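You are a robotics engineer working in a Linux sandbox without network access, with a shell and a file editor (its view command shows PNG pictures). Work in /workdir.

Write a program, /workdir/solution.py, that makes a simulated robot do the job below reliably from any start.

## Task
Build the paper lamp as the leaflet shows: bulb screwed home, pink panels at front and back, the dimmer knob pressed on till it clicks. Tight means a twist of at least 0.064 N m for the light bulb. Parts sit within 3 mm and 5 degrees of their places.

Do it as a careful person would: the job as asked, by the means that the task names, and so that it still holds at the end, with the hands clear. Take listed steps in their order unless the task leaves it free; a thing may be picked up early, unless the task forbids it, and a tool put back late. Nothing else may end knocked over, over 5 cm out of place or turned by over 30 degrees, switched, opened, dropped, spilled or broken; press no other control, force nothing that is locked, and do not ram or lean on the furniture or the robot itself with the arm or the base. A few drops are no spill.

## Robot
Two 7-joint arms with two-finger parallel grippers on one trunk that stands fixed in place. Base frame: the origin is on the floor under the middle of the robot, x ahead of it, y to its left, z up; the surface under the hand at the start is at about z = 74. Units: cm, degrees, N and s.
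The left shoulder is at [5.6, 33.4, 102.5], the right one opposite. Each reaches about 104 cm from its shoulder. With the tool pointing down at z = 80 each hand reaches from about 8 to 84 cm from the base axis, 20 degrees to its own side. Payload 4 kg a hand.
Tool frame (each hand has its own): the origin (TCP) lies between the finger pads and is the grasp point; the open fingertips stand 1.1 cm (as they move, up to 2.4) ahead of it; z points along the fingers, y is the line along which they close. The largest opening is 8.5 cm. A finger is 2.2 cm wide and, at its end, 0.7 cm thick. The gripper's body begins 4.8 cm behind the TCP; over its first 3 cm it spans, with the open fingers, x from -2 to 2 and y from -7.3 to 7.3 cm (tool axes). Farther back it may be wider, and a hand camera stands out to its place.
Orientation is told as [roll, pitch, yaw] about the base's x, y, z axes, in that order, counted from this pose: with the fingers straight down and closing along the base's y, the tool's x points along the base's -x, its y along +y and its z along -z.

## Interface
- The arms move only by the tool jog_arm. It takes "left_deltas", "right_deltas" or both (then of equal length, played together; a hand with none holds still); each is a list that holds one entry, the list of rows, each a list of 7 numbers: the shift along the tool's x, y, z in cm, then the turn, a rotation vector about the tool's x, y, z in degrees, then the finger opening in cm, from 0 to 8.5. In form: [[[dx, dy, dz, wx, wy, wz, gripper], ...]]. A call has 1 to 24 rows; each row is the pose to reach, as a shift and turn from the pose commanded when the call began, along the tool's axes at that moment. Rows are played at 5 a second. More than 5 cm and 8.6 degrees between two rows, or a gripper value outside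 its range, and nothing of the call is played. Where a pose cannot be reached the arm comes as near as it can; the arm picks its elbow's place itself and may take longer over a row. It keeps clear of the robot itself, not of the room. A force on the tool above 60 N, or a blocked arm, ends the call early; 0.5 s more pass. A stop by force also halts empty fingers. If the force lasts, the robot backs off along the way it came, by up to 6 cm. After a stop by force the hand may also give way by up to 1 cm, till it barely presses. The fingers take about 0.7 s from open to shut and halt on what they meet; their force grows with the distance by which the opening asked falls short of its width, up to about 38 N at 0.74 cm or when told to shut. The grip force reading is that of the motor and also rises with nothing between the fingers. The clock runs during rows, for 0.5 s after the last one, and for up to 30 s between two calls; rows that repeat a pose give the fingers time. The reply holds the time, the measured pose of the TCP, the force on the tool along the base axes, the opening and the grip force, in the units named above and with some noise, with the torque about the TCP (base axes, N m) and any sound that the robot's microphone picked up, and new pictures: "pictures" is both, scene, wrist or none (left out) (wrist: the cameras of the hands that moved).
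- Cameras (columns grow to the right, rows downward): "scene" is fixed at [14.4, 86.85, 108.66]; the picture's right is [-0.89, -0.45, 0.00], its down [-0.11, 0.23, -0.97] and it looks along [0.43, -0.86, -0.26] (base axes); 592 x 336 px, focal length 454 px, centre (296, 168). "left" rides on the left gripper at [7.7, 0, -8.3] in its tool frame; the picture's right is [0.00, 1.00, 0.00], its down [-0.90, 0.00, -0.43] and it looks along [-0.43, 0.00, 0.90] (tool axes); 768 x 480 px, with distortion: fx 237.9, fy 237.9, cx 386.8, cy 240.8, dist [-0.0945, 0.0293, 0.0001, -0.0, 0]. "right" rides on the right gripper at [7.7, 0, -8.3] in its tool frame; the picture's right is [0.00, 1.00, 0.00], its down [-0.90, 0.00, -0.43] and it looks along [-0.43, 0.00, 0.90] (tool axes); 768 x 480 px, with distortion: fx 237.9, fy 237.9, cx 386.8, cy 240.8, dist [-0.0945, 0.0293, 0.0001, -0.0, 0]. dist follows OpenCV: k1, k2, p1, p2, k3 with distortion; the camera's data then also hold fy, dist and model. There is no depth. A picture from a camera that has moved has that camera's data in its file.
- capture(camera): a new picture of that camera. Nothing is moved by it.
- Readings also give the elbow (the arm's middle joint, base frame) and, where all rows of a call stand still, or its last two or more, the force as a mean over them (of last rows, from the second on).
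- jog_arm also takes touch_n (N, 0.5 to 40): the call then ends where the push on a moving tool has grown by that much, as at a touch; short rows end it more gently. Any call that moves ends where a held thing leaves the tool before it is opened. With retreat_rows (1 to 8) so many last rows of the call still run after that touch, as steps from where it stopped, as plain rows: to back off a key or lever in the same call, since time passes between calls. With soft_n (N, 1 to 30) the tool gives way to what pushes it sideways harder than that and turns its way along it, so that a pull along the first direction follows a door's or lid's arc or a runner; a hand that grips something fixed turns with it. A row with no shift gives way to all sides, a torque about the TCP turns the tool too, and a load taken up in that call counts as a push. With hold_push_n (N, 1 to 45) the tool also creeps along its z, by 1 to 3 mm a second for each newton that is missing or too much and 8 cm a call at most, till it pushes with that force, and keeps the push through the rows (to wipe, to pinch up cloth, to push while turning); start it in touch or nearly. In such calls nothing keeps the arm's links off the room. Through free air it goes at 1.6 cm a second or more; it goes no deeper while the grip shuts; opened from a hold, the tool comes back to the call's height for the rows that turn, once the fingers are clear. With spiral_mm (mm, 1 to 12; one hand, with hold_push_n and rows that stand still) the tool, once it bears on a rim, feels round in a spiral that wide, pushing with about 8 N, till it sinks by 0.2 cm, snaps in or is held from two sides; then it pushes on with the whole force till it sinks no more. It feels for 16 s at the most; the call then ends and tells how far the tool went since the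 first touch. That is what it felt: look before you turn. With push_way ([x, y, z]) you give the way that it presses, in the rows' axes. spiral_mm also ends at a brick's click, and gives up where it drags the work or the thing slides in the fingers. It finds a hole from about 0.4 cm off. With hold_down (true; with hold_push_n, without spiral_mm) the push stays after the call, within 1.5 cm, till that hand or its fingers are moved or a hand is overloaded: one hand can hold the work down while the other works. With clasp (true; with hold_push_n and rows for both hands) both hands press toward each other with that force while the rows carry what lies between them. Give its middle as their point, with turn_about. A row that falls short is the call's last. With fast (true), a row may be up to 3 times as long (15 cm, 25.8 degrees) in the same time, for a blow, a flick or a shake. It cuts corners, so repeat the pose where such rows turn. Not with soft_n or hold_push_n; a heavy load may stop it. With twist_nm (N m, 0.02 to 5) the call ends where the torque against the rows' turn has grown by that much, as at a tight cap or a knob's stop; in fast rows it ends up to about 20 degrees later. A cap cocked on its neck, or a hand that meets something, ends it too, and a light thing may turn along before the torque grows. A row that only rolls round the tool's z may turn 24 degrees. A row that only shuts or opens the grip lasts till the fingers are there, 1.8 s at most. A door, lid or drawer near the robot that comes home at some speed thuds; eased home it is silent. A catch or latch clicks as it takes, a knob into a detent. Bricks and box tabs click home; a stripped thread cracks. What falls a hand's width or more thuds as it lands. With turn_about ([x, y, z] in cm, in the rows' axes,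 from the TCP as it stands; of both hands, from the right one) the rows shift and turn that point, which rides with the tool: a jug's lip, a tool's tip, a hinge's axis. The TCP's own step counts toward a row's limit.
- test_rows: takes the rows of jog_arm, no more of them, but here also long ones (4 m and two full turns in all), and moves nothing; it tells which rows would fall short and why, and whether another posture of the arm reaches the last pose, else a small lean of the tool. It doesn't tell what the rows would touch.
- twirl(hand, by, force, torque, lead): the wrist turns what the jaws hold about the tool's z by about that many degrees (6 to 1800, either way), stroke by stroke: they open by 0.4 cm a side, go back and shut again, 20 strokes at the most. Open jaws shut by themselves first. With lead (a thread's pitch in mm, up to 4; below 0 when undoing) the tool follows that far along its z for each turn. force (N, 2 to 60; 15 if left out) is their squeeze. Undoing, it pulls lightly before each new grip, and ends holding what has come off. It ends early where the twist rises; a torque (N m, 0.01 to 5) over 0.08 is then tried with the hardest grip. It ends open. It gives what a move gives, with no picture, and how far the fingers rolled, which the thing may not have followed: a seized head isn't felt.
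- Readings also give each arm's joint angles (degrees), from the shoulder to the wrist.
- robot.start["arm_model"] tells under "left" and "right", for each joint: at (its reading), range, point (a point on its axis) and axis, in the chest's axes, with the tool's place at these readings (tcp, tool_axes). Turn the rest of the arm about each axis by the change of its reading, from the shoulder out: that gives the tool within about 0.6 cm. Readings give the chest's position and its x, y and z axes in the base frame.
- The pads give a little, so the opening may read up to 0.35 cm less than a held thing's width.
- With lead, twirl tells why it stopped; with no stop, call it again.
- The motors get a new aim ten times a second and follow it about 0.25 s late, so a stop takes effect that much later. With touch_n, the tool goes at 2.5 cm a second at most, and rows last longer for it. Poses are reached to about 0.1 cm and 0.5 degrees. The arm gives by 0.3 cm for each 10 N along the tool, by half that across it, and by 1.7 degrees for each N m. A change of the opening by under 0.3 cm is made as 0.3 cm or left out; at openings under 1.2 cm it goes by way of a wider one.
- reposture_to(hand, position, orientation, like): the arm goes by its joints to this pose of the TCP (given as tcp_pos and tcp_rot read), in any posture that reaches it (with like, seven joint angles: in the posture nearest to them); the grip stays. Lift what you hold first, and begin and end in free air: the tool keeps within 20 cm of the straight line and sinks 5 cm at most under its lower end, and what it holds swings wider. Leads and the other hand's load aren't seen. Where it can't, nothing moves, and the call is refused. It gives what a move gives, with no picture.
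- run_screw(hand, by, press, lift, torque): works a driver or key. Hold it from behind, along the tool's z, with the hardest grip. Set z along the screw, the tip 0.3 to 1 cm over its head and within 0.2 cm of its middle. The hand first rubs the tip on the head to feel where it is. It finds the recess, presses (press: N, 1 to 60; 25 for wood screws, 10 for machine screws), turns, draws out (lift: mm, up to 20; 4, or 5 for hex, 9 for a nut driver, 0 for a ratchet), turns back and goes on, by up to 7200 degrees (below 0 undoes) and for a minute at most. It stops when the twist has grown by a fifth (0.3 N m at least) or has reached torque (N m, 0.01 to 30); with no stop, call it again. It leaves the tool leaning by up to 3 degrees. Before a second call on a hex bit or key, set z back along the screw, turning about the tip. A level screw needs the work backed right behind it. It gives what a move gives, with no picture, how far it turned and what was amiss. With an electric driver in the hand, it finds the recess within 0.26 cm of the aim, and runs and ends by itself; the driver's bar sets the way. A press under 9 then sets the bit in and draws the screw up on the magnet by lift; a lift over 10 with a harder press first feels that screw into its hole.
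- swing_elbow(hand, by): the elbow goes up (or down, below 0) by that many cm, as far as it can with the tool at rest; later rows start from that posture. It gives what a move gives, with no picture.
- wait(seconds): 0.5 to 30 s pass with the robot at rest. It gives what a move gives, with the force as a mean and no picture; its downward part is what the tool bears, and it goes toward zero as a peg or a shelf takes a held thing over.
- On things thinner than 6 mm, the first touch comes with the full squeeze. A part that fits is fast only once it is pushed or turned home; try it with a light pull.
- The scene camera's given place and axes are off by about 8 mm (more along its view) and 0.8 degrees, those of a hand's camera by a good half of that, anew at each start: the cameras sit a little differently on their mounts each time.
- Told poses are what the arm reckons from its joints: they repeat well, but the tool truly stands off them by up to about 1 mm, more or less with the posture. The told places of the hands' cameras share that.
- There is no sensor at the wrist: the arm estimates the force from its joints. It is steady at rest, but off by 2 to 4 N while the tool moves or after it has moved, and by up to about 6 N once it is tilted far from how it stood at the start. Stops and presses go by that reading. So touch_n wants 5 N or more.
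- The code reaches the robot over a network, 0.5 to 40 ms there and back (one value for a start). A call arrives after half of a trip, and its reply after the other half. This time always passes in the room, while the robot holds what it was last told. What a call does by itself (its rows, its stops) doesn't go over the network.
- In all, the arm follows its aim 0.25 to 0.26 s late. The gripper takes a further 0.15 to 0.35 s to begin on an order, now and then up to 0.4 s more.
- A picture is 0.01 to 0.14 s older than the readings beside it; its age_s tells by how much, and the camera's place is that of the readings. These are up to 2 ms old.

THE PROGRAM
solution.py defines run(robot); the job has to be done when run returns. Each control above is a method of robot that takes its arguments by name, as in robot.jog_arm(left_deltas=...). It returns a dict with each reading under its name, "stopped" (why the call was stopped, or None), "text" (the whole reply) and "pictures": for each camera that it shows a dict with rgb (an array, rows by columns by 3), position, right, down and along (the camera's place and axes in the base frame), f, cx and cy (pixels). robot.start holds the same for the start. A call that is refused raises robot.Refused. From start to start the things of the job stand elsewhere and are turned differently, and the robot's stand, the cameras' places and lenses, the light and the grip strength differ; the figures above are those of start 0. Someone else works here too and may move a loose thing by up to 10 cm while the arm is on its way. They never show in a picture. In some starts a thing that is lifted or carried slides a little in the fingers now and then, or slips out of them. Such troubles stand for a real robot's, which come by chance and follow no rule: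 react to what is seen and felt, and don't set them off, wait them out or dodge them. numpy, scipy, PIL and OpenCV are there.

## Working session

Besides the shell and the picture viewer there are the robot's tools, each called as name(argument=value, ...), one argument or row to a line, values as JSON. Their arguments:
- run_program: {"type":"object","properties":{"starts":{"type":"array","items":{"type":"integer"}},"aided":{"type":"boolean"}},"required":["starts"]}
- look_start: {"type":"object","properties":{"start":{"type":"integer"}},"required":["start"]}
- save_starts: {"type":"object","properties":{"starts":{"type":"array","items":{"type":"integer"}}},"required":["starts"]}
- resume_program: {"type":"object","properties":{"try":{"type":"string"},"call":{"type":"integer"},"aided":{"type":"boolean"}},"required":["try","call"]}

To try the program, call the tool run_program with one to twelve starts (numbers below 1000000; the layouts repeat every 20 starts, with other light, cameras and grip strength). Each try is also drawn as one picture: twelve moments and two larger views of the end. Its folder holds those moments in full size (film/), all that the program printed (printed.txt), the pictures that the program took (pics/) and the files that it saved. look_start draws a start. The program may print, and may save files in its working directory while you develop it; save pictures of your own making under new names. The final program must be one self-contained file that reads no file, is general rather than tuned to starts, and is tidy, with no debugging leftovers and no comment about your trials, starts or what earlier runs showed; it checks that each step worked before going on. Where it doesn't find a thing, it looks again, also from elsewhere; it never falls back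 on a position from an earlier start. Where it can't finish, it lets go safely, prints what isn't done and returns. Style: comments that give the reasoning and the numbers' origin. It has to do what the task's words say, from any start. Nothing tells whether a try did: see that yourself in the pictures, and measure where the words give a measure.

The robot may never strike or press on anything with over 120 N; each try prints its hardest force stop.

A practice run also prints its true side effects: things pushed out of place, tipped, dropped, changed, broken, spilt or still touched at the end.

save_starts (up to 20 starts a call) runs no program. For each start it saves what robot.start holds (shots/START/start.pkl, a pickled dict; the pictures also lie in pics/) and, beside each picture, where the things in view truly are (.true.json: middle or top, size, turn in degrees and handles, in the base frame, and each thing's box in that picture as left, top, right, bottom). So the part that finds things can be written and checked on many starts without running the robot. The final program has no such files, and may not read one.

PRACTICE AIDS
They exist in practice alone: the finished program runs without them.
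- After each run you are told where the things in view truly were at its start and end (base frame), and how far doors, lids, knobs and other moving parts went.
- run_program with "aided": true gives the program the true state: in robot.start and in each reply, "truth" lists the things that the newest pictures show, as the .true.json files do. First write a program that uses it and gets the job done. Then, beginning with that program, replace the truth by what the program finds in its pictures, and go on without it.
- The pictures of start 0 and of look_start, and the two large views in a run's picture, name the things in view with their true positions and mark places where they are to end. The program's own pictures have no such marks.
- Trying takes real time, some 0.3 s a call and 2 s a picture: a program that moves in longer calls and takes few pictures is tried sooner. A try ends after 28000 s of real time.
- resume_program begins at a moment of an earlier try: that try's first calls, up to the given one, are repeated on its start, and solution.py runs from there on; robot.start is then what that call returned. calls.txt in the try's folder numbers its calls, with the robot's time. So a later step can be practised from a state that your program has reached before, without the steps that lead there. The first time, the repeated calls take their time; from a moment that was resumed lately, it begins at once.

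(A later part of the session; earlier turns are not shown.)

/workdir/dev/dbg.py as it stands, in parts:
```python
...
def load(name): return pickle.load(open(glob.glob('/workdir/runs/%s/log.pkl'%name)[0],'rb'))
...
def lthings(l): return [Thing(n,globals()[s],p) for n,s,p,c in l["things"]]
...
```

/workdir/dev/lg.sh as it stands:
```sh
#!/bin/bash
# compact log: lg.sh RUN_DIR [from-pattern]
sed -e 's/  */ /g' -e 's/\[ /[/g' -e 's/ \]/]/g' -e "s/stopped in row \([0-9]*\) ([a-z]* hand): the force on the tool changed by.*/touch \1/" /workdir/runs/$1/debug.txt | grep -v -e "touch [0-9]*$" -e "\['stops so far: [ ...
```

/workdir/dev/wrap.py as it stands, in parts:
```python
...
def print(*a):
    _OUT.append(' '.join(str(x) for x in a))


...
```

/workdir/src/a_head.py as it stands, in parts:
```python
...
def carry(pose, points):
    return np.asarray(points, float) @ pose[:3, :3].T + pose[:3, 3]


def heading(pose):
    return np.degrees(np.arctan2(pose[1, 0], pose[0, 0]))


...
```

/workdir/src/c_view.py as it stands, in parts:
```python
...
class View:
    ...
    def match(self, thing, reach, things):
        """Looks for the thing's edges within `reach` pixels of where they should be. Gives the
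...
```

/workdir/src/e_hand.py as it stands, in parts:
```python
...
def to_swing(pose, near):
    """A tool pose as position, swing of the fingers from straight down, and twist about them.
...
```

View /workdir/runs/015_start27/film.png

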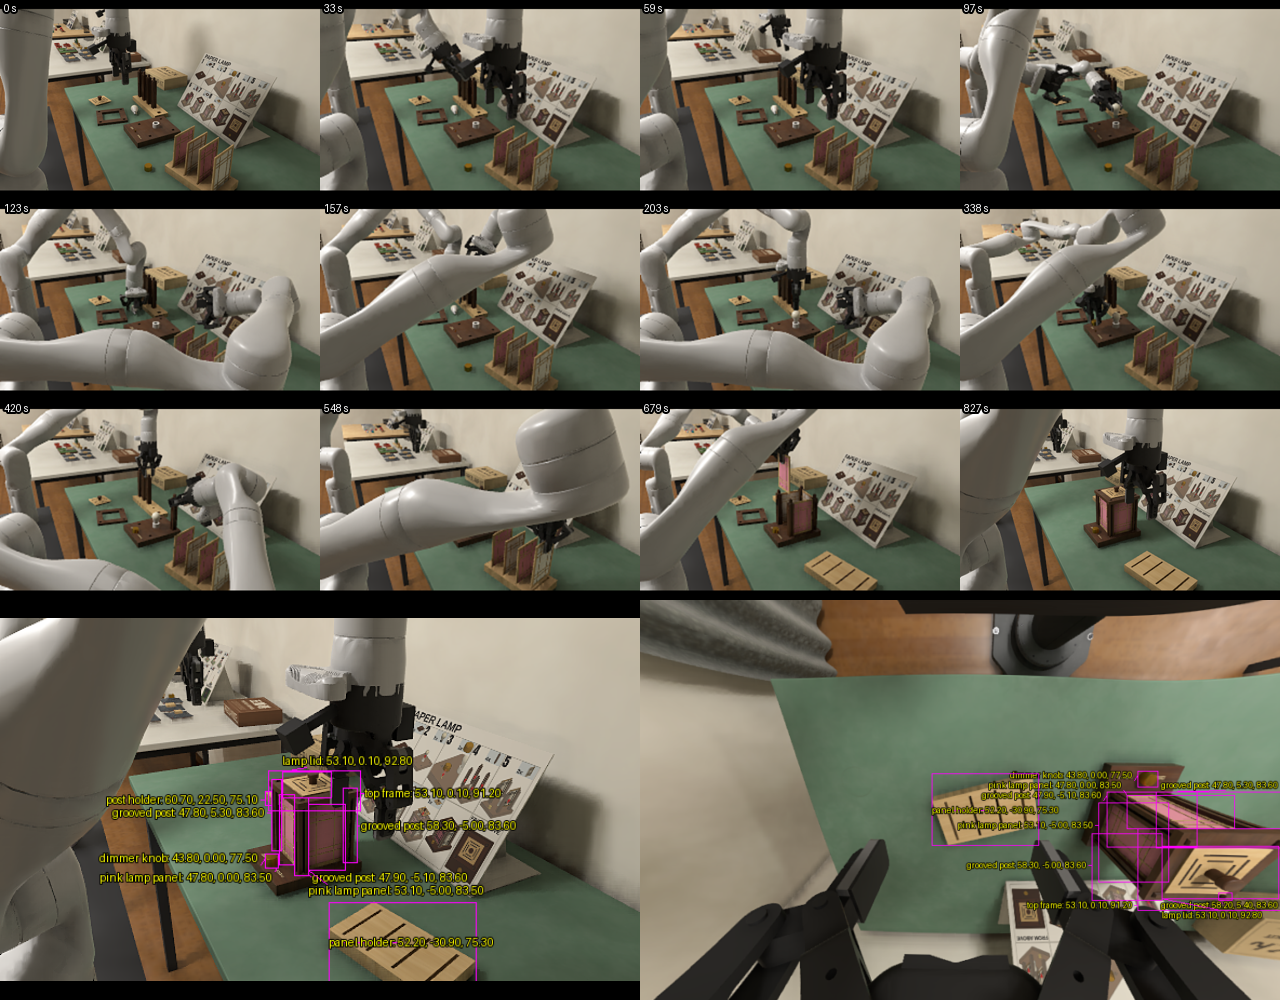

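```bash
cd /workdir && for s in 29 30 35 38; do dev/lg.sh 015_start$s | grep -B7 "Setback" | grep -E "check|gauge|lamp"; done; python3 - <<'E'
import re,glob,numpy as np
print('large in-hand changes')
for f in sorted(glob.glob('/workdir/runs/01[35]_*/debug.txt')):
    part=''
    for l in open(f):
        if l.startswith('=='): part=l[3:].strip()
        m=re.match(r'  gauge ([\d.]+) \[([^\]]*)\]',l)
        if m:
            v=np.array(m.group(2).split(),float)
            if np.abs(v[:3]).max()>.3 or np.abs(v[3:]).max()>5 or float(m.group(1))<.55: print(f[14:26],part,m.group(1),v)
exec(open('/workdir/dev/dbg.py').read())
for n in sorted(glob.glob('/workdir/runs/015_*')):
    log=load(n.split('/')[-1]);T=lthings(log[15]);lf=[t for t in T if t.name=='leaflet']
    tr=[t for l in log for t in l['truth'] or [] if 'leaflet' in t['name']]
    print(n[-7:],carry(lf[0].pose,(0,0,14.85))[:2] if lf else None,round(heading(lf[0].pose)) if lf else '',(tr[0]['centre'],tr[0]['yaw']+90) if tr else None)
log=load('015_start36')
for l in log[-16:-12]: print(l['arm'],[to_swing(h[0],0).round() for h in l['hands']])
E
```

```text
 gauge 0.74 [-0.13 -0. 0.04 0.29 2.53 -1.44] off [0.15 -0.02 1.47 -1.42 2.97 -0.46]
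 lamp 0.98 0.6 [47.89 0.18 76.59 0.09 0.18 0.61] [-0.05 0.06 0.12 0.03 0.19 -0.]
 check 0.87 [-0.02 0. 0.07 0.17 -5.4 0.6]
 gauge 0.82 [-0.17 0. 0.11 -0.12 1.51 -1.82] off [0.23 -0.01 1.51 -1.72 1.66 0.46]
 lamp 0.98 0.78 [52.95 0.08 76.56 0.02 0.09 0.53] [-0. -0.1 -0.02 -0.11 0.05 0.01]
 check 0.82 [-0.01 0. 0.09 -0.15 -5.31 -0.21]
 gauge 0.68 [-0.02 -0. -0.02 -0.05 0.67 -0.16] off [0.04 -0.02 1.47 -0.06 0.79 -0.02]
 lamp 0.96 0.69 [47.91 -0.06 76.58 0.11 -0.1 0.11] [0.07 -0.09 0.04 0.09 -0.15 0.03]
 check 0.87 [-0.01 0. 0.08 0.33 -4.94 0.69]
 gauge 0.58 [0. 0.02 0.01 0.15 0.1 0.42] off [0.08 -0.01 1.98 0.08 -0.1 -0.42]
 lamp 0.77 0.82 [57.86 0.07 76.46 0. 0.16 0.01] [-0.05 -0.01 -0.11 -0.06 0.17 0.06]
 check 0.62 [0.2 1.27 0.08 5.11 -0.82 0.71]
large in-hand changes
013_start0/d bulb 0.75 [ 0.05 -0.01  0.09  1.5   5.42 -6.97]
013_start4/d post 0.62 [ 0.37 -0.05  0.02 -0.39 -1.47 -0.54]
015_start25/ post 0.64 [-0.5  -0.04  0.08 -0.2   2.09  0.04]
015_start26/ bulb 0.79 [ 0.07 -0.03 -0.01  6.22 -2.16 -1.07]
015_start26/ bulb 0.75 [ 0.02 -0.    0.02 -0.3  -0.44 -5.21]
015_start26/ post 0.66 [ 0.54 -0.03 -0.18 -0.03 -2.34 -0.04]
015_start27/ bulb 0.65 [-4.900e-01  1.000e-02  1.500e-01 -5.400e-01  2.134e+01  2.000e-01]
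015_start31/ bulb 0.78 [ 0.43  0.   -0.33  1.88 -1.77  2.25]
015_start31/ post 0.79 [ 0.33 -0.09 -0.18  0.18 -1.06  0.59]
015_start36/ post 0.52 [ 0.09  0.07 -0.05  0.48  0.03 -0.27]
015_start37/ pink panel 0.92 [-0.04  0.1   0.42  0.27  0.09 -0.56]
015_start37/ pink panel 0.91 [-0.01 -0.01  0.45 -0.01  0.68  0.06]
015_start37/ pink panel 0.81 [-0.37  0.04  0.07  0.14  1.18 -0.29]
015_start38/ bulb 0.65 [ 1.900e-01  1.000e-02  1.500e-01 -5.100e-01 -1.114e+01  8.000e-01]
015_start38/ bulb 0.76 [-4.200e-01 -1.000e-02  5.000e-02  6.700e-01  1.445e+01  9.500e-01]
015_start38/ pink panel 0.83 [ 0.81  0.    1.56 -0.2  -0.23 -0.35]
015_start38/ pink panel 0.86 [ 0.07  0.    0.47 -0.1  -1.19 -0.25]
start21 [77.75 -0.84] -4 ([80.3, -1.2, 87.3], -5.0)
start22 [75.56 -1.93] 0 ([77.9, -2.3, 87.3], -1.0)
start25 [ 74.83 -22.13] 8 ([77.6, -22.0, 87.3], 8.0)
start26 [ 74.64 -14.78] 0 ([77.1, -14.4, 87.3], 1.0)
start27 [81.09 -3.57] 0 ([83.8, -3.4, 87.3], -1.0)
start29 [77.19 -7.26] 4 ([79.9, -7.0, 87.3], 4.0)
start30 [81.74 -5.15] 3 ([84.4, -5.0, 87.3], 3.0)
start31 [ 87.64 -14.82] 2 ([89.9, -15.1, 87.3], 1.0)
start35 [ 73.64 -13.28] -3 ([76.4, -13.4, 87.3], -3.0)
start36 [82.74  4.2 ] 6 ([85.0, 4.6, 87.3], 6.0)
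start37 [ 81.29 -17.45] -4 ([83.8, -18.3, 87.3], -4.0)
start38 [82.96 -0.02] 2 ([85.6, 0.0, 87.3], 3.0)
left [array([ 68.,  19.,  96., -12.,   1., -94.]), array([ 43.,  13.,  88.,  -0., -62.,  90.])]
left [array([ 68.,  19.,  93., -12.,   1., -93.]), array([ 43.,  13.,  88.,  -0., -62.,  90.])]
left [array([ 48.,  -5.,  94., -12.,   1., -90.]), array([ 43.,  13.,  88.,  -0., -62.,  90.])]
right [array([ 48.,  -5.,  94., -12.,   1., -90.]), array([ 43.,  13.,  88.,  -0., -62.,  90.])]
```

```bash
cd /workdir && ls && wc -l src/*.py dev/*.py && cat src/a_head.py src/b_shapes.py
```

```text
__pycache__
dev
pics
runs
shots
solution.py
src
start0
tmp
    90 src/a_head.py
   254 src/b_shapes.py
   195 src/c_view.py
   115 src/d_find.py
   236 src/e_hand.py
   568 src/f_job.py
    46 dev/base.py
    30 dev/c1.py
    66 dev/dbg.py
     6 dev/ed.py
    29 dev/ex1.py
    39 dev/ex2.py
    44 dev/ex3.py
    22 dev/ex4.py
    11 dev/ex5.py
    16 dev/ex6.py
    13 dev/ex7.py
    19 dev/ex8.py
    12 dev/k1.py
     8 dev/m1.py
    36 dev/m2.py
    20 dev/m3.py
    12 dev/m4.py
    54 dev/meas.py
     6 dev/mont.py
     3 dev/t1.py
     6 dev/t2.py
    30 dev/t3.py
    14 dev/t4.py
     7 dev/t5.py
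    27 dev/t6.py
    57 dev/t7.py
    12 dev/t8.py
    39 dev/t9.py
    72 dev/wrap.py
  2214 total
"""Builds the paper lamp in the leaflet's order: bulb, dimmer knob, four posts, two white
panels at the sides, two pink panels at front and back, top frame, lid.

The fits leave one or two millimetres, far less than the error of the cameras' mounts. So
both hand cameras are first calibrated on the plinth, and every part is set in by measuring
it and its seat in one and the same picture, where the remaining errors cancel. Parts are
found by colour and footprint, then located by fitting the edges of a model to the picture.

Units are cm, degrees and N. A pose is a 4 x 4 matrix, in the base frame unless said otherwise.
"""
import copy
import itertools

import cv2
import numpy as np
from numpy.linalg import inv, norm
from scipy.ndimage import gaussian_filter1d
from scipy.spatial import ConvexHull
from scipy.spatial.distance import cdist
from scipy.spatial.transform import Rotation

TABLE_Z = 74.0          # from the task; the calibration on the plinth refines it
UP = np.array([0.0, 0.0, 1.0])


class Unfinished(Exception):
    """A step could not be done; the text says which and why."""


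class Setback(Exception):
    """Something is not as it was taken to be; a new look and another try may mend it."""


# ---------------------------------------------------------------------------------- poses

def shift(x=0.0, y=0.0, z=0.0):
    pose = np.eye(4)
    pose[:3, 3] = x, y, z
    return pose


def turn(x=0.0, y=0.0, z=0.0):
    """A turn by the rotation vector (x, y, z)."""
    pose = np.eye(4)
    pose[:3, :3] = cv2.Rodrigues(np.radians([x, y, z]).astype(float))[0]
    return pose


def to_pose(six):
    return shift(*six[:3]) @ turn(*six[3:6])


def to_six(pose):
    return np.r_[pose[:3, 3], Rotation.from_matrix(pose[:3, :3]).as_rotvec(degrees=True)]


def tool_pose(position, roll=0.0, pitch=0.0, yaw=0.0):
    """The tool's pose in the robot's own terms: all angles zero is fingers down."""
    return shift(*position) @ turn(z=yaw) @ turn(y=pitch) @ turn(x=roll) @ turn(y=180)


def carry(pose, points):
    return np.asarray(points, float) @ pose[:3, :3].T + pose[:3, 3]


def heading(pose):
    return np.degrees(np.arctan2(pose[1, 0], pose[0, 0]))


def lean(pose):
    return np.degrees(np.arccos(np.clip(pose[2, 2], -1, 1)))


def angle_between(one, two):
    """The angle of the turn that leads from one pose to the other."""
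    return np.degrees(np.arccos(np.clip((np.sum(one[:3, :3] * two[:3, :3]) - 1) / 2, -1, 1)))


def raised(pose, height):
    return shift(z=height) @ pose


def levelled(pose):
    return shift(*pose[:3, 3]) @ turn(z=heading(pose))


def unit(vectors):
    return vectors / (norm(vectors, axis=-1, keepdims=True) + 1e-12)


# --------------------------------------------------------------------------------- shapes

class Solid:
    """A convex body: its planes for casting rays, and samples along its edges."""

    def __init__(self, corners, spacing=0.5):
        hull = ConvexHull(corners)
        self.corners = hull.points[hull.vertices]
        self.low, self.high = hull.min_bound, hull.max_bound
        self.planes = np.unique(hull.equations.round(6), axis=0)
        face, slot = np.divmod(np.arange(3 * len(hull.simplices)), 3)
        other = hull.neighbors[face, slot]
        one, two = hull.equations[face, :3], hull.equations[other, :3]
        real = (face < other) & ((one * two).sum(1) < 0.9999)
        start = hull.points[hull.simplices[face, (slot + 1) % 3]][real]
        run = hull.points[hull.simplices[face, (slot + 2) % 3]][real] - start
        count = np.maximum(1, np.round(norm(run, axis=1) / spacing)).astype(int)
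        edge = np.repeat(np.arange(len(count)), count)
        share = (np.arange(len(edge)) - (np.cumsum(count) - count)[edge] + 0.5) / count[edge]
        self.points = start[edge] + run[edge] * share[:, None]
        self.tangents = unit(run)[edge]
        self.normals = one[real][edge], two[real][edge]

    def blocks(self, eye, points, reach=1.0):
        """Which rays from the eye meet the body within `reach` times the way to the points."""
        rate = (points - eye) @ self.planes[:, :3].T
        with np.errstate(divide="ignore", invalid="ignore"):
            when = -(self.planes[:, :3] @ eye + self.planes[:, 3]) / rate
        enter = np.where(rate < 0, when, 0.0).max(1, initial=0.0)
        return enter < np.where(rate >= 0, when, reach).min(1, initial=reach)

    def gap(self, points):
        """The points' distance from the body's bounding box; below zero inside it."""
        beyond = np.maximum(self.low - points, points - self.high)
        return norm(np.maximum(beyond, 0), axis=-1) + np.minimum(beyond.max(-1), 0)


def box(xs, ys, zs):
    return Solid(list(itertools.product(xs, ys, zs)))


def square_stack(profile):
    """A body of square section; the profile lists (height, half width)."""
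    return Solid([(a * h, b * h, z) for z, h in profile for a in (-1, 1) for b in (-1, 1)])


def lathe(profile, x=0.0, sides=28):
    """A body of revolution; the profile lists (height, radius)."""
    angles = np.arange(sides) * 2 * np.pi / sides
    return Solid([(x + r * np.cos(a), r * np.sin(a), z) for z, r in profile for a in angles], 0.3)


def line_mark(start, end, out, facing, darker=True, material="dark", spacing=0.5, margin=0.2):
    """Samples of an edge that shows within a face. `out` points from the material across the
    edge, where it may be known to get darker. Ends are left out, since blur rounds corners."""
    start, end = np.array(start, float), np.array(end, float)
    length = norm(end - start)
    places = np.linspace(margin, length - margin, max(2, int(length / spacing))) / length
    return [(start + (end - start) * t, unit(end - start), out, facing, darker, material)
            for t in places]


def rectangle_mark(x, y, z, half_x, half_y, hole, material, darker=True, shortest=0.0):
    """The rim of a hole or dark patch in a level face, or else the outline of that face."""
    marks = []
    for a, b in ((1, 0), (0, 1), (-1, 0), (0, -1)):
        middle = np.array([x + a * half_x, y + b * half_y, z])
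        half = np.array([b * half_x, a * half_y, 0.0])
        if norm(half) > shortest:
            out = np.array([a, b, 0.0]) * (-1 if hole else 1)
            marks += line_mark(middle - half, middle + half, out, UP, hole and darker, material,
                               0.3 if norm(half) < 1 else 0.7, 0.3)
    return marks


def circle_mark(z, radius, hole, material, darker=True):
    angles = np.arange(20) * np.pi / 10
    spokes = np.c_[np.cos(angles), np.sin(angles), 0 * angles]
    return [(radius * s + z * UP, np.cross(UP, s), -s if hole else s, UP, darker, material)
            for s in spokes]


class Shape:
    """What a thing looks like: solids and marks on their faces. The first solids are matched
    by their outline too, as many as `outlined` names materials for."""

    def __init__(self, solids, marks=(), outlined=()):
        self.solids, self.outlined = solids, outlined
        self.marks = [np.array(column) for column in zip(*marks)]
        self.corners = np.vstack([solid.corners for solid in solids])
        self.middle = (self.corners.min(0) + self.corners.max(0)) / 2
        self.radius = norm(self.corners - self.middle, axis=1).max()

    def blocks(self, eye, points, reach=1.0):
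        return np.any([solid.blocks(eye, points, reach) for solid in self.solids], axis=0)

    def gap(self, points):
        return np.min([solid.gap(points) for solid in self.solids], axis=0)

    def edges(self, eye):
        """The edge samples seen from `eye`: points, tangents, out, darker, material."""
        groups = []
        for solid, material in zip(self.solids, self.outlined):
            one, two = solid.normals
            sight = unit(eye - solid.points)
            rim = (one * sight).sum(1) * (two * sight).sum(1) < 0
            points, out = solid.points[rim], unit(one + two)[rim]
            free = ~self.blocks(eye, points + 0.04 * out)
            groups.append((points[free], solid.tangents[rim][free], out[free],
                           np.zeros(free.sum(), bool), np.full(free.sum(), material)))
        if self.marks:
            points, tangents, out, facing, darker, material = self.marks
            free = (facing * unit(eye - points)).sum(1) > 0.2
            free &= ~self.blocks(eye, points + 0.03 * facing)
            groups.append([column[free] for column in (points, tangents, out, darker, material)])
        return [np.concatenate(column) for column in zip(*groups)]


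# The kit's sizes were measured in calibrated close-ups of its parts.
CORNERS = ((1, -1), (1, 1), (-1, -1), (-1, 1))      # back before front, right before left
POST_PITCH = 5.2        # the posts stand this far from the socket, along both axes
POST_BODY, TENON = 14.0, 1.6
PLINTH_THICK, SOCKET_TOP, SHAFT_X, SHAFT_TOP = 2.6, 1.8, -9.2, 1.4
PANEL_HALF, PANEL_HIGH = 4.65, 13.9
FRAME_THICK, LID_LIP, KNOB_HIGH = 1.2, 0.6, 1.7
GLOBE, BULB_TIP = 1.75, 4.65    # the globe's radius; from its middle to the end of the cap
HOLDER_THICK, RACK_THICK, RACK_DEPTH = 2.2, 2.6, 2.0
HOLDER_SLOTS = (5.1, -0.1, -5.3, -10.5)
BULB_SLOT = 10.7
RACK_SLOTS = (-7.2, -2.4, 2.4, 7.2)
WRIST = 30.95           # from the TCP back to the wrist's middle, by the robot's arm model


def corner_holes(z, half):
    return [mark for a, b in CORNERS for mark in
            rectangle_mark(a * POST_PITCH, b * POST_PITCH, z, half, half, True, "dark")]


def groove_marks():
    """The lips of the 0.55 cm groove in each face of a post."""
    marks = []
    for a, b in ((1, 0), (0, 1), (-1, 0), (0, -1)):
        facing, across = np.array([a, b, 0.0]), np.array([-b, a, 0.0])
        for side in (-1, 1):
            foot = facing + side * 0.275 * across
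            marks += line_mark(foot, foot + POST_BODY * UP, -side * across, facing, spacing=1.0)
    return marks


def lid_slots():
    """The two rings of dark slots on the lid."""
    return [mark for distance, half in ((2.16, 1.6), (3.17, 2.6))
            for a, b in ((1, 0), (0, 1), (-1, 0), (0, -1))
            for mark in rectangle_mark(a * distance, b * distance, 0.4, 0.15 if a else half,
                                       0.15 if b else half, True, "light", shortest=0.5)]


# Origins: plinth, the socket's axis on the top face, x to the back; post, its lower shoulder;
# panel, the middle of its lower edge; frame and knob, the underside; lid, the underside of its
# plate; bulb, the globe's middle, z away from the cap; holder and rack, the top face;
# leaflet, the middle of its foot.
PLINTH = Shape([box((-11.5, 7.5), (-7.5, 7.5), (-PLINTH_THICK, 0)),
                lathe([(0, 1.4), (SOCKET_TOP, 1.4)], sides=12),
                lathe([(0, 0.3), (SHAFT_TOP, 0.3)], SHAFT_X, 6)],
               rectangle_mark(-2, 0, 0, 9.5, 7.5, False, "dark") + corner_holes(0, 0.5)
               + circle_mark(SOCKET_TOP, 1.4, False, "white")
               + circle_mark(SOCKET_TOP, 0.85, True, "white"))
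POST = Shape([square_stack([(0, 1), (POST_BODY, 1)]),
              square_stack([(-TENON, 0.3), (0.25 - TENON, 0.45),
                            (POST_BODY + TENON - 0.25, 0.45), (POST_BODY + TENON, 0.3)])],
             groove_marks(), ("dark", "dark"))
PANEL = Shape([box((-PANEL_HALF, PANEL_HALF), (-0.2, 0.2), (0, PANEL_HIGH))], (), ("light",))
FRAME = Shape([box(*pair, (0, FRAME_THICK)) for rail in ((4, 6.6), (-6.6, -4))
               for pair in ((rail, (-6.6, 6.6)), ((-6.6, 6.6), rail))],
              rectangle_mark(0, 0, FRAME_THICK, 6.6, 6.6, False, "dark")
              + rectangle_mark(0, 0, FRAME_THICK, 4, 4, True, "dark", darker=False)
              + corner_holes(FRAME_THICK, 0.55))
LID = Shape([square_stack([(0, 4.5), (0.4, 4.5)]), square_stack([(-LID_LIP, 3.9), (0, 3.9)]),
             lathe([(0.4, 0.8), (1.9, 1.15), (2.7, 1.15)], sides=10)],
            rectangle_mark(0, 0, 0.4, 4.5, 4.5, False, "light") + lid_slots())
BULB = Shape([lathe([(GLOBE * np.sin(a), GLOBE * np.cos(a))
                     for a in np.radians(np.arange(85, -20, -10))] + [(-3.15, 0.8)]),
              lathe([(-3.15, 0.7), (0.2 - BULB_TIP, 0.7), (-BULB_TIP, 0.5)], sides=16)],
             (), ("white",))     # the chrome cap mirrors its background
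KNOB = Shape([lathe([(0, 1.28), (1.55, 1.28), (KNOB_HIGH, 1.15)])], (), ("brass",))
HOLDER = Shape([box((-13, 13), (-3.5, 3.5), (-HOLDER_THICK, 0))],
               rectangle_mark(BULB_SLOT, 0, 0, 0.85, 0.85, True, "light"), ("light",))
RACK = Shape([box((-10, 10), (-5.6, 5.6), (-RACK_THICK, 0))], (), ("light",))
LEAFLET = Shape([box((0, 7), (-21, 21), (0, 29.7))],
                line_mark((0, -21, 0), (0, 21, 0), -UP, (-1, 0, 0), False, "white", 1.0)
                + [mark for y in (-21, 21) for mark in
                   line_mark((0, y, 0), (0, y, 5), (0, y / 21, 0), (-1, 0, 0), False, "white")])


class Thing:
    """A shape somewhere. It goes along with its carrier: a holder, a hand or the plinth."""

    def __init__(self, name, shape, local=None, carrier=None):
        self.name, self.shape, self.local, self.carrier = name, shape, local, carrier
        self.stands_true = False    # whether its edges may count as its carrier's own

    @property
    def pose(self):
        return self.carrier.pose @ self.local if self.carrier else self.local

    @pose.setter
    def pose(self, pose):
        self.local = inv(self.carrier.pose) @ pose if self.carrier else pose

    def pass_to(self, carrier):
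        pose = self.pose
        self.carrier = carrier
        self.pose = pose


def fingertip(opening):
    """How far the fingertips stand ahead of the TCP: they swing on links 5.7 cm long, from
    the task's 1.1 cm when open to 2.4 cm."""
    return np.sqrt(5.7 ** 2 - (opening / 2 - 0.55) ** 2) - 3.27


def hand_shape(opening):
    """The gripper, slightly generous, as it hides things from the cameras."""
    tip, inner = fingertip(opening), opening / 2
    solids = [box((-2.1, 2.1), (-3.8, 3.8), (-8.5, -5.2)),
              lathe([(-7.9, 3.9), (-WRIST, 4.7)], sides=10)]
    for side in (-1, 1):
        links = ((1.15, [(inner - 0.02, tip + 0.1), (inner + 0.85, tip + 0.1),
                         (inner + 1.6, tip - 1.9), (inner + 1.6, tip - 4), (inner - 0.02, tip - 4)]),
                 (2.1, [(inner, tip - 4.3), (inner + 0.7, tip - 3.7), (inner + 1.6, tip - 4.3),
                        (2.2, -8.6), (0.4, -8.6)]),
                 (1.4, [(inner + 0.7, tip - 3.0), (inner + 3.1, tip - 4.4), (inner + 3.3, tip - 5.6),
                        (inner / 3 + 6.0, -9.5), (3, -10), (inner + 0.7, tip - 5)]))
        solids += [Solid([(x, side * y, z) for y, z in section for x in (-half, half)], 9.0)
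                   for half, section in links]
    return Shape(solids)


def hand_balls(opening):
    """The hand as balls (x, y, z, radius) for keeping clear: the fingers' pads and links, the
    body and wrist, the camera on the +x side and a cable plug opposite."""
    tip, inner = fingertip(opening), opening / 2
    finger = [(0.7, inner + 0.4, tip - back, 0.4) for back in (0.4, 1.1, 1.8, 2.6, 3.4)]
    finger += [(0.8, inner + out, tip - back, 0.55)
               for out, back in ((0.95, 2.4), (1.05, 3.4), (1.8, 4.4), (2.55, 5.1))]
    finger += [(1.4, inner + 0.8, tip - 4.5, 0.6), (1.4, inner / 2 + 1.1, tip / 2 - 6.1, 0.7),
               (0.6, inner * 0.7 + 3.6, tip / 2 - 6.9, 0.9), (0.6, inner / 3 + 4.8, -8.7, 0.9)]
    body = [(0, -1.7, -6.9, 2.1), (0, 1.7, -6.9, 2.1), (0, 0, -11, 4.2), (-4.3, 0, -9.7, 1.8),
            (7.3, 0, -9.6, 2.3), (4.5, 0, -11.5, 2.2), (5.6, -1.5, -15.5, 3), (5.6, 1.5, -15.5, 3)]
    body += [(0, 0, -back, 5) for back in np.linspace(15, WRIST, 5)]
    return np.array(body + [(a * x, b * y, z, r) for x, y, z, r in finger
                            for a in (-1, 1) for b in (-1, 1)])
```

```bash
cd /workdir && cat src/c_view.py src/d_find.py
```

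```text
# --------------------------------------------------------------------------------- seeing

def ramp(value, zero, one):
    return np.clip((value - zero) / (one - zero), 0, 1)


def sample(image, pixels):
    """The image's values at a table of places (rows x columns x 2)."""
    return cv2.remap(image, pixels.astype(np.float32), None, cv2.INTER_LINEAR,
                     borderMode=cv2.BORDER_REPLICATE)


def materials(rgb):
    """How much each pixel looks like each material, from 0 to 1.

    Colours are taken as log ratios to the green table in the same picture, which removes the
    camera's cast and exposure. As (redder, bluer, brighter) the kit's materials lie at: dark
    wood (0.5, -0.1, -0.6), light wood (0.38, -0.16, 0.2), white (0.24, 0.14, 0.5), brass
    (0.5, -1.0, -0.3), pink (0.64, 0.22, -0.1), and the black gripper at (0.24, 0.12, -1.1).
    """
    logs = np.log(cv2.GaussianBlur(rgb, (0, 0), 0.8) + 4)
    logs[..., 0] -= logs[..., 1]
    logs[..., 2] -= logs[..., 1]
    table = (logs[..., 0] < -0.1) & (logs[..., 2] < 0) & (logs[..., 1] > 4)
    usual = (-0.23, 4.85, -0.19)
    logs -= np.median(logs[table], axis=0) if table.sum() > 2000 else usual
    red, bright, blue = np.moveaxis(logs.astype(np.float32), -1, 0)
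    wood = ramp(red, 0.24, 0.33) * ramp(blue, -0.7, -0.5)
    return {"table": ramp(red, 0.18, 0.1) * ramp(blue, -0.45, -0.3),
            "dark": wood * ramp(bright - 2.5 * (red - 0.4) - 2 * np.maximum(blue, 0), -0.15, -0.4),
            "light": wood * ramp(bright - 2.5 * (red - 0.4), -0.55, -0.3) * ramp(blue, 0.02, -0.06),
            "white": ramp(red, 0.08, 0.16) * ramp(red, 0.4, 0.32) * ramp(blue, -0.08, 0.0)
            * ramp(bright, -0.5, -0.1),
            "brass": ramp(red, 0.1, 0.25) * ramp(blue, -0.4, -0.6),
            "pink": ramp(red, 0.45, 0.55) * ramp(blue, 0.0, 0.1) * ramp(bright, -0.9, -0.6)}


class View:
    """One picture of a hand's camera, with the tool's pose and the hands that show in it."""

    def __init__(self, picture, tool, mount, hands):
        self.lens = picture["f"], picture["cx"], picture["cy"], picture["dist"]
        self.tool, self.pose, self.hands = tool, tool @ mount, hands
        self.rgb = picture["rgb"].astype(np.float32)
        self.looks = materials(self.rgb)

    def pixels(self, points):
        """Projects points that are given in the camera's frame."""
        f, cx, cy, (k1, k2, p1, p2, k3) = self.lens
        depth = np.maximum(points[..., 2], 0.01)
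        x, y = points[..., 0] / depth, points[..., 1] / depth
        r = x * x + y * y
        scale = 1 + r * (k1 + r * (k2 + r * k3))
        return np.stack([f * (x * scale + 2 * p1 * x * y + p2 * (r + 2 * x * x)) + cx,
                         f * (y * scale + p1 * (r + 2 * y * y) + 2 * p2 * x * y) + cy], -1)

    def shows(self, points, things=()):
        """Which points lie in the picture and are hidden by neither a hand nor the things."""
        u, v = self.pixels(carry(inv(self.pose), points)).T
        seen = (np.minimum(u, v) > 5) & (u < self.rgb.shape[1] - 6) & (v < self.rgb.shape[0] - 6)
        for thing in (*self.hands, *things):
            back = inv(thing.pose)
            eye, targets = carry(back, self.pose[:3, 3]), carry(back, points[seen])
            to_middle = thing.shape.middle - eye
            near = norm(np.cross(unit(targets - eye), to_middle), axis=1) < thing.shape.radius
            if near.any():
                seen[np.flatnonzero(seen)[near]] = ~thing.shape.blocks(eye, targets[near])
        return seen

    def share(self, material, points, things):
        """The share of the visible points that show the material, and how many are visible."""
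        points = points[self.shows(points, things)]
        if not len(points):
            return 0.0, 0
        pixels = self.pixels(carry(inv(self.pose), points))
        return sample(self.looks[material], pixels[None]).mean(), len(points)

    def expects(self, thing, things):
        """The thing's edge samples that this view should show, as Shape.edges gives them."""
        pose = thing.pose
        edges = thing.shape.edges(carry(inv(pose), self.pose[:3, 3]))
        points, tangents, out = edges[:3]
        seen = self.shows(carry(pose, points + 0.06 * out), [t for t in things if t is not thing])
        sight = unit(carry(inv(pose), self.pose[:3, 3]) - points)
        seen &= norm(np.cross(sight, tangents), axis=1) > 0.15      # not seen end on
        return [column[seen] for column in edges]

    def in_sight(self, thing, things):
        """The share of the thing's edges that this view should show."""
        whole = thing.shape.edges(carry(inv(thing.pose), self.pose[:3, 3]))[0]
        return len(self.expects(thing, things)[0]) / max(len(whole), 1)

    def match(self, thing, reach, things):
        """Looks for the thing's edges within `reach` pixels of where they should be. Gives the
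        model's points, the pixels found, the edges' normals in the picture, which of them are
        clear edges of the right material, and how many samples were looked for."""
        points, tangents, out, darker, material = self.expects(thing, things)
        placed = inv(self.pose) @ thing.pose
        pixels = self.pixels(carry(placed, points))
        if not len(points):
            return points, pixels, pixels, darker, 0
        along = unit(self.pixels(carry(placed, points + 0.01 * tangents)) - pixels)
        across = along[:, ::-1] * (-1, 1)
        outward = self.pixels(carry(placed, points + 0.01 * out)) - pixels
        across *= np.where((across * outward).sum(1) < 0, -1, 1)[:, None]

        steps = np.arange(-reach - 3, reach + 3.1, 0.5)
        lines = pixels[:, None] + steps[None, :, None] * across[:, None]
        colour = sum(sample(self.rgb, lines + k * along[:, None]) for k in (-1, 0, 1)) / 3
        slope = 2 * gaussian_filter1d(colour, 1.3, axis=1, order=1)
        strength = norm(slope, axis=2)
        like = np.zeros_like(strength)
        for name in set(material):
            like[material == name] = sample(self.looks[name], lines[material == name])
        inner, outer = np.roll(like, 4, 1), np.roll(like, -4, 1)
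        # The right edge is a near, strong one that has the part's material on its inner side.
        worth = np.sqrt(strength) * (0.2 + inner) * (1.3 - 0.7 * outer)
        worth *= np.exp(-0.5 * (steps / reach) ** 2) * (np.abs(steps) <= reach)
        worth *= (strength > np.roll(strength, 1, 1)) & (strength >= np.roll(strength, -1, 1))
        worth *= (strength > 2.5) & (~darker[:, None] | (slope.sum(2) < 0))
        rows, best = np.arange(len(points)), np.maximum(worth.argmax(1), 1)
        before, peak, after = (strength[rows, best + k] for k in (-1, 0, 1))
        offset = steps[best] + 0.25 * (before - after) / np.minimum(before - 2 * peak + after, -1e-6)
        good = worth[rows, best] > 0
        # Grain makes faint edges everywhere; they help a fit along but prove nothing.
        telling = (inner[rows, best] > 0.2) & ((peak > 7) | (outer[rows, best] < 0.2))
        return (points[good], (pixels + offset[:, None] * across)[good], across[good],
                telling[good], len(points))


def align(pairs, place, spread, reaches, things):
    """Fits unknowns so that the edges of things fall on those in the pictures.

    `pairs` lists (view, thing); place(x) puts views and things where the unknowns say; `spread`
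    is how far each unknown is expected to lie from zero. Returns the support: the share of the
    expected edges that were found, in the right colour, within a pixel of the fit.
    """
    x, spread = np.zeros(len(spread)), np.maximum(spread, 1e-4)

    def misses(guess, found):
        place(guess)
        return np.concatenate([
            ((view.pixels(carry(inv(view.pose) @ thing.pose, points)) - pixels) * across).sum(1)
            for (view, thing), (points, pixels, across, *_) in zip(pairs, found)])

    for reach in reaches:
        place(x)
        found = [view.match(thing, reach, things) for view, thing in pairs]
        miss = misses(x, found)
        slopes = np.stack([misses(x + step, found) - miss for step in 1e-3 * np.eye(len(x))], 1) / 1e-3
        step = np.zeros(len(x))
        for scale in np.geomspace(reach, max(0.4, reach / 5), 8):
            # Cauchy weights that narrow step by step, so that foreign edges lose their pull.
            weights = 2 / (1 + ((miss + slopes @ step) / scale) ** 2) / max(1, reach / 3)
            normal = slopes.T @ (slopes * weights[:, None]) + np.diag(spread ** -2.0)
            step = -np.linalg.solve(normal, slopes.T @ (weights * miss) + x / spread ** 2)
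        x = x + step
    hits = (np.abs(misses(x, found)) < 1) & np.concatenate([entry[3] for entry in found])
    return hits.sum() / max(sum(entry[4] for entry in found), 15)


def with_riders(thing, things):
    return [thing] + [t for t in things if t.carrier is thing and t.stands_true]


def fit(views, thing, things, spread, pivot=None):
    """Moves a thing to where the views show it, and returns the support. `spread` is along and
    about the axes of `pivot`, which is the thing's own pose unless given. A narrow search is
    tried beside a wide one, which can be caught by shading or by the thing's neighbours."""
    pivot = thing.pose if pivot is None else pivot
    rest = inv(pivot) @ thing.pose
    pairs = list(itertools.product(views, with_riders(thing, things)))

    def place(six):
        thing.pose = pivot @ to_pose(six) @ rest

    fits = [(align(pairs, place, spread, reaches, things), thing.local)
            for reaches in ((4, 2, 2), (12, 6, 3, 2, 2))]
    support, thing.local = max(fits, key=lambda entry: entry[0])
    return support


def anchor(view, thing, things):
    """Moves a view so that it shows a thing where that is taken to be, and returns the support.
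    This removes what the two arms disagree by: up to 0.25 cm and half a degree."""
    pivot = thing.pose
    rest = inv(pivot) @ view.pose

    def place(six):
        view.pose = pivot @ to_pose(six) @ rest

    pairs = [(view, t) for t in with_riders(thing, things)]
    return align(pairs, place, (0.3, 0.3, 0.2, 0.3, 0.3, 0.6), (6, 3, 2, 2), things)


# -------------------------------------------------------------------------------- finding

CELL = 0.4                                  # the maps' grid: the knob is six cells wide
WORK_AREA = ((20, 86), (-58, 58))           # what the arms reach of the table
ON_TABLE = (1.0, 1.0, 0.05, 0.1, 0.1, 6.0)  # how far a thing that rests flat may be off a guess
FOUND = 0.55    # the support of a true fit is 0.8 to 1; that of a false one stays under 0.55

# How each loose thing rests on the table: its pose there, the height at which it shows its
# footprint, the turns that make a difference, and its colour. The bulb lies on globe and cap.
RESTS = {PLINTH: (shift(z=PLINTH_THICK), PLINTH_THICK, range(0, 360, 6), "dark"),
         LEAFLET: (turn(y=27), 0.0, range(-40, 41, 4), "white"),
         HOLDER: (shift(z=HOLDER_THICK), HOLDER_THICK, range(0, 360, 5), "light"),
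         RACK: (shift(z=RACK_THICK), RACK_THICK, range(0, 180, 6), "light"),
         FRAME: (shift(), FRAME_THICK, range(0, 90, 6), "dark"),
         LID: (shift(z=LID_LIP), 1.0, range(0, 90, 8), "light"),
         BULB: (shift(z=GLOBE) @ turn(y=78), GLOBE, range(0, 360, 15), "white"),
         KNOB: (shift(), 1.2, range(1), "brass"),
         POST: (shift(-POST_BODY / 2, 0, 1) @ turn(y=90), 1.4, range(0, 180, 6), "dark")}


def evidence(views, colour, height, things):
    """A map of the plane at a height: 1 where it shows the colour, -1 where it is bare.

    A cell is bare if any view sees the table through it; a tall thing in front can hide the
    colour from some views, but one that sees it is enough."""
    xs, ys = (np.arange(*span, CELL) for span in WORK_AREA)
    points = np.stack(np.meshgrid(xs, ys, [height]), -1)[:, :, 0]
    coloured, bare = np.zeros((2, *points.shape[:2]), np.float32)
    for view in views:
        pixels = view.pixels(carry(inv(view.pose), points))
        seen = view.shows(points.reshape(-1, 3), things).reshape(bare.shape)
        bare = np.maximum(bare, seen * sample(view.looks["table"], pixels))
        coloured = np.maximum(coloured, seen * sample(view.looks[colour], pixels))
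    return coloured * (1 - bare) - bare


def guesses(shape, views, table, things, count=6):
    """The places on the table at which the shape's footprint, with a bare ring around it,
    matches the views best."""
    rest, height, angles, colour = RESTS[shape]
    seen = evidence(views, colour, table + height, things)
    half = int((norm(carry(rest, shape.corners)[:, :2], axis=1).max() + 2) / CELL)
    steps = np.arange(-half, half + 1) * CELL
    floor = np.stack(np.meshgrid(steps, steps, [-1.0]), -1).reshape(-1, 3)
    inside = shape.blocks(carry(inv(rest), 1e4 * UP), carry(inv(rest), floor))
    inside = inside.reshape(len(steps), -1).astype(np.float32)
    ring = cv2.dilate(inside, np.ones((7, 7))) - inside
    kernel = inside / inside.sum() - 0.7 * ring / ring.sum()
    kernels = (cv2.warpAffine(kernel, cv2.getRotationMatrix2D((half, half), -angle, 1), kernel.shape)
               for angle in angles)
    scores = np.array([cv2.filter2D(seen, -1, turned, borderType=cv2.BORDER_REPLICATE)
                       for turned in kernels])
    for _ in range(count):
        index, row, column = np.unravel_index(scores.argmax(), scores.shape)
        if scores[index, row, column] < 0.45:       # a clear view scores 1.7
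            return
        place = shift(WORK_AREA[0][0] + column * CELL, WORK_AREA[1][0] + row * CELL, table)
        yield place @ turn(z=angles[index]), scores[index, row, column]
        alike = np.abs((np.array(angles) - angles[index] + 180) % 360 - 180) < 40
        scores[alike, max(0, row - 6):row + 7, max(0, column - 6):column + 7] = 0


def best_views(views, thing, things):
    """The two views that show most of the thing's edges, and from near; the better one last."""
    def worth(view):
        return len(view.expects(thing, things)[0]) / norm(view.pose[:3, 3] - thing.pose[:3, 3])
    return sorted(views, key=worth)[-2:]


def confirm(thing, views, things, spread=ON_TABLE):
    """Tells whether the views show a thing about where it is taken to be, and refines that."""
    before, views = thing.pose, best_views(views, thing, things)
    if min(fit([view], thing, things, spread, shift(*before[:3, 3])) for view in views) < FOUND:
        thing.pose = before
        return False
    return True


def pinkness(panel, views, things):
    """The share of pink in what the views show of a panel's paper."""
    paper = carry(panel.pose, list(itertools.product((-3, -1, 1, 3), (0,), np.arange(3, 12.6))))
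    others = [thing for thing in things if thing is not panel]
    pink = count = 0
    for view in views:
        if abs(unit(view.pose[:3, 3] - paper[0]) @ panel.pose[:3, 1]) > 0.2:    # not edge on
            share, seen = view.share("pink", paper, others)
            pink, count = pink + share * seen, count + seen
    return pink / max(count, 5)


def locate(thing, views, table, things, spread=ON_TABLE):
    """Searches the table for a thing and moves it to the best fit. Tells whether that is good
    enough; if not, the thing stays where it was."""
    others = [t for t in things if thing not in (t, t.carrier)]
    # What stands on the plinth hides some of its footprint and edges.
    clear = 0.6 if thing.shape is PLINTH and len(others) < len(things) - 1 else 1.0
    panels = [t for t in things if t.carrier is thing and thing.shape is RACK]
    rest, before = RESTS[thing.shape][0], (thing.carrier, thing.local)
    thing.carrier, best = None, (0.0, None)
    for place, score in guesses(thing.shape, views, table, others):
        thing.pose = place @ rest
        # One view at a time, since the two arms can disagree by a pixel or two.
        for view in best_views(views, thing, things):
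            support = fit([view], thing, things, spread, pivot=thing.pose @ inv(rest))
            merit = (support * min(score / clear / 1.2, 1)
                     * ramp(view.in_sight(thing, things) / clear, 0.2, 0.55))
            if panels:      # the kit's box has the rack's colour, but nothing pink in it
                merit *= ramp(max(pinkness(panel, views, things) for panel in panels), 0, 0.3)
            best = max(best, (merit, thing.pose), key=lambda entry: entry[0])
    # White patches of the leaflet can pass for three quarters of a bulb.
    found = best[0] >= (0.78 if thing.shape is BULB else FOUND)
    thing.carrier, thing.local = (None, best[1]) if found else before
    return found
```

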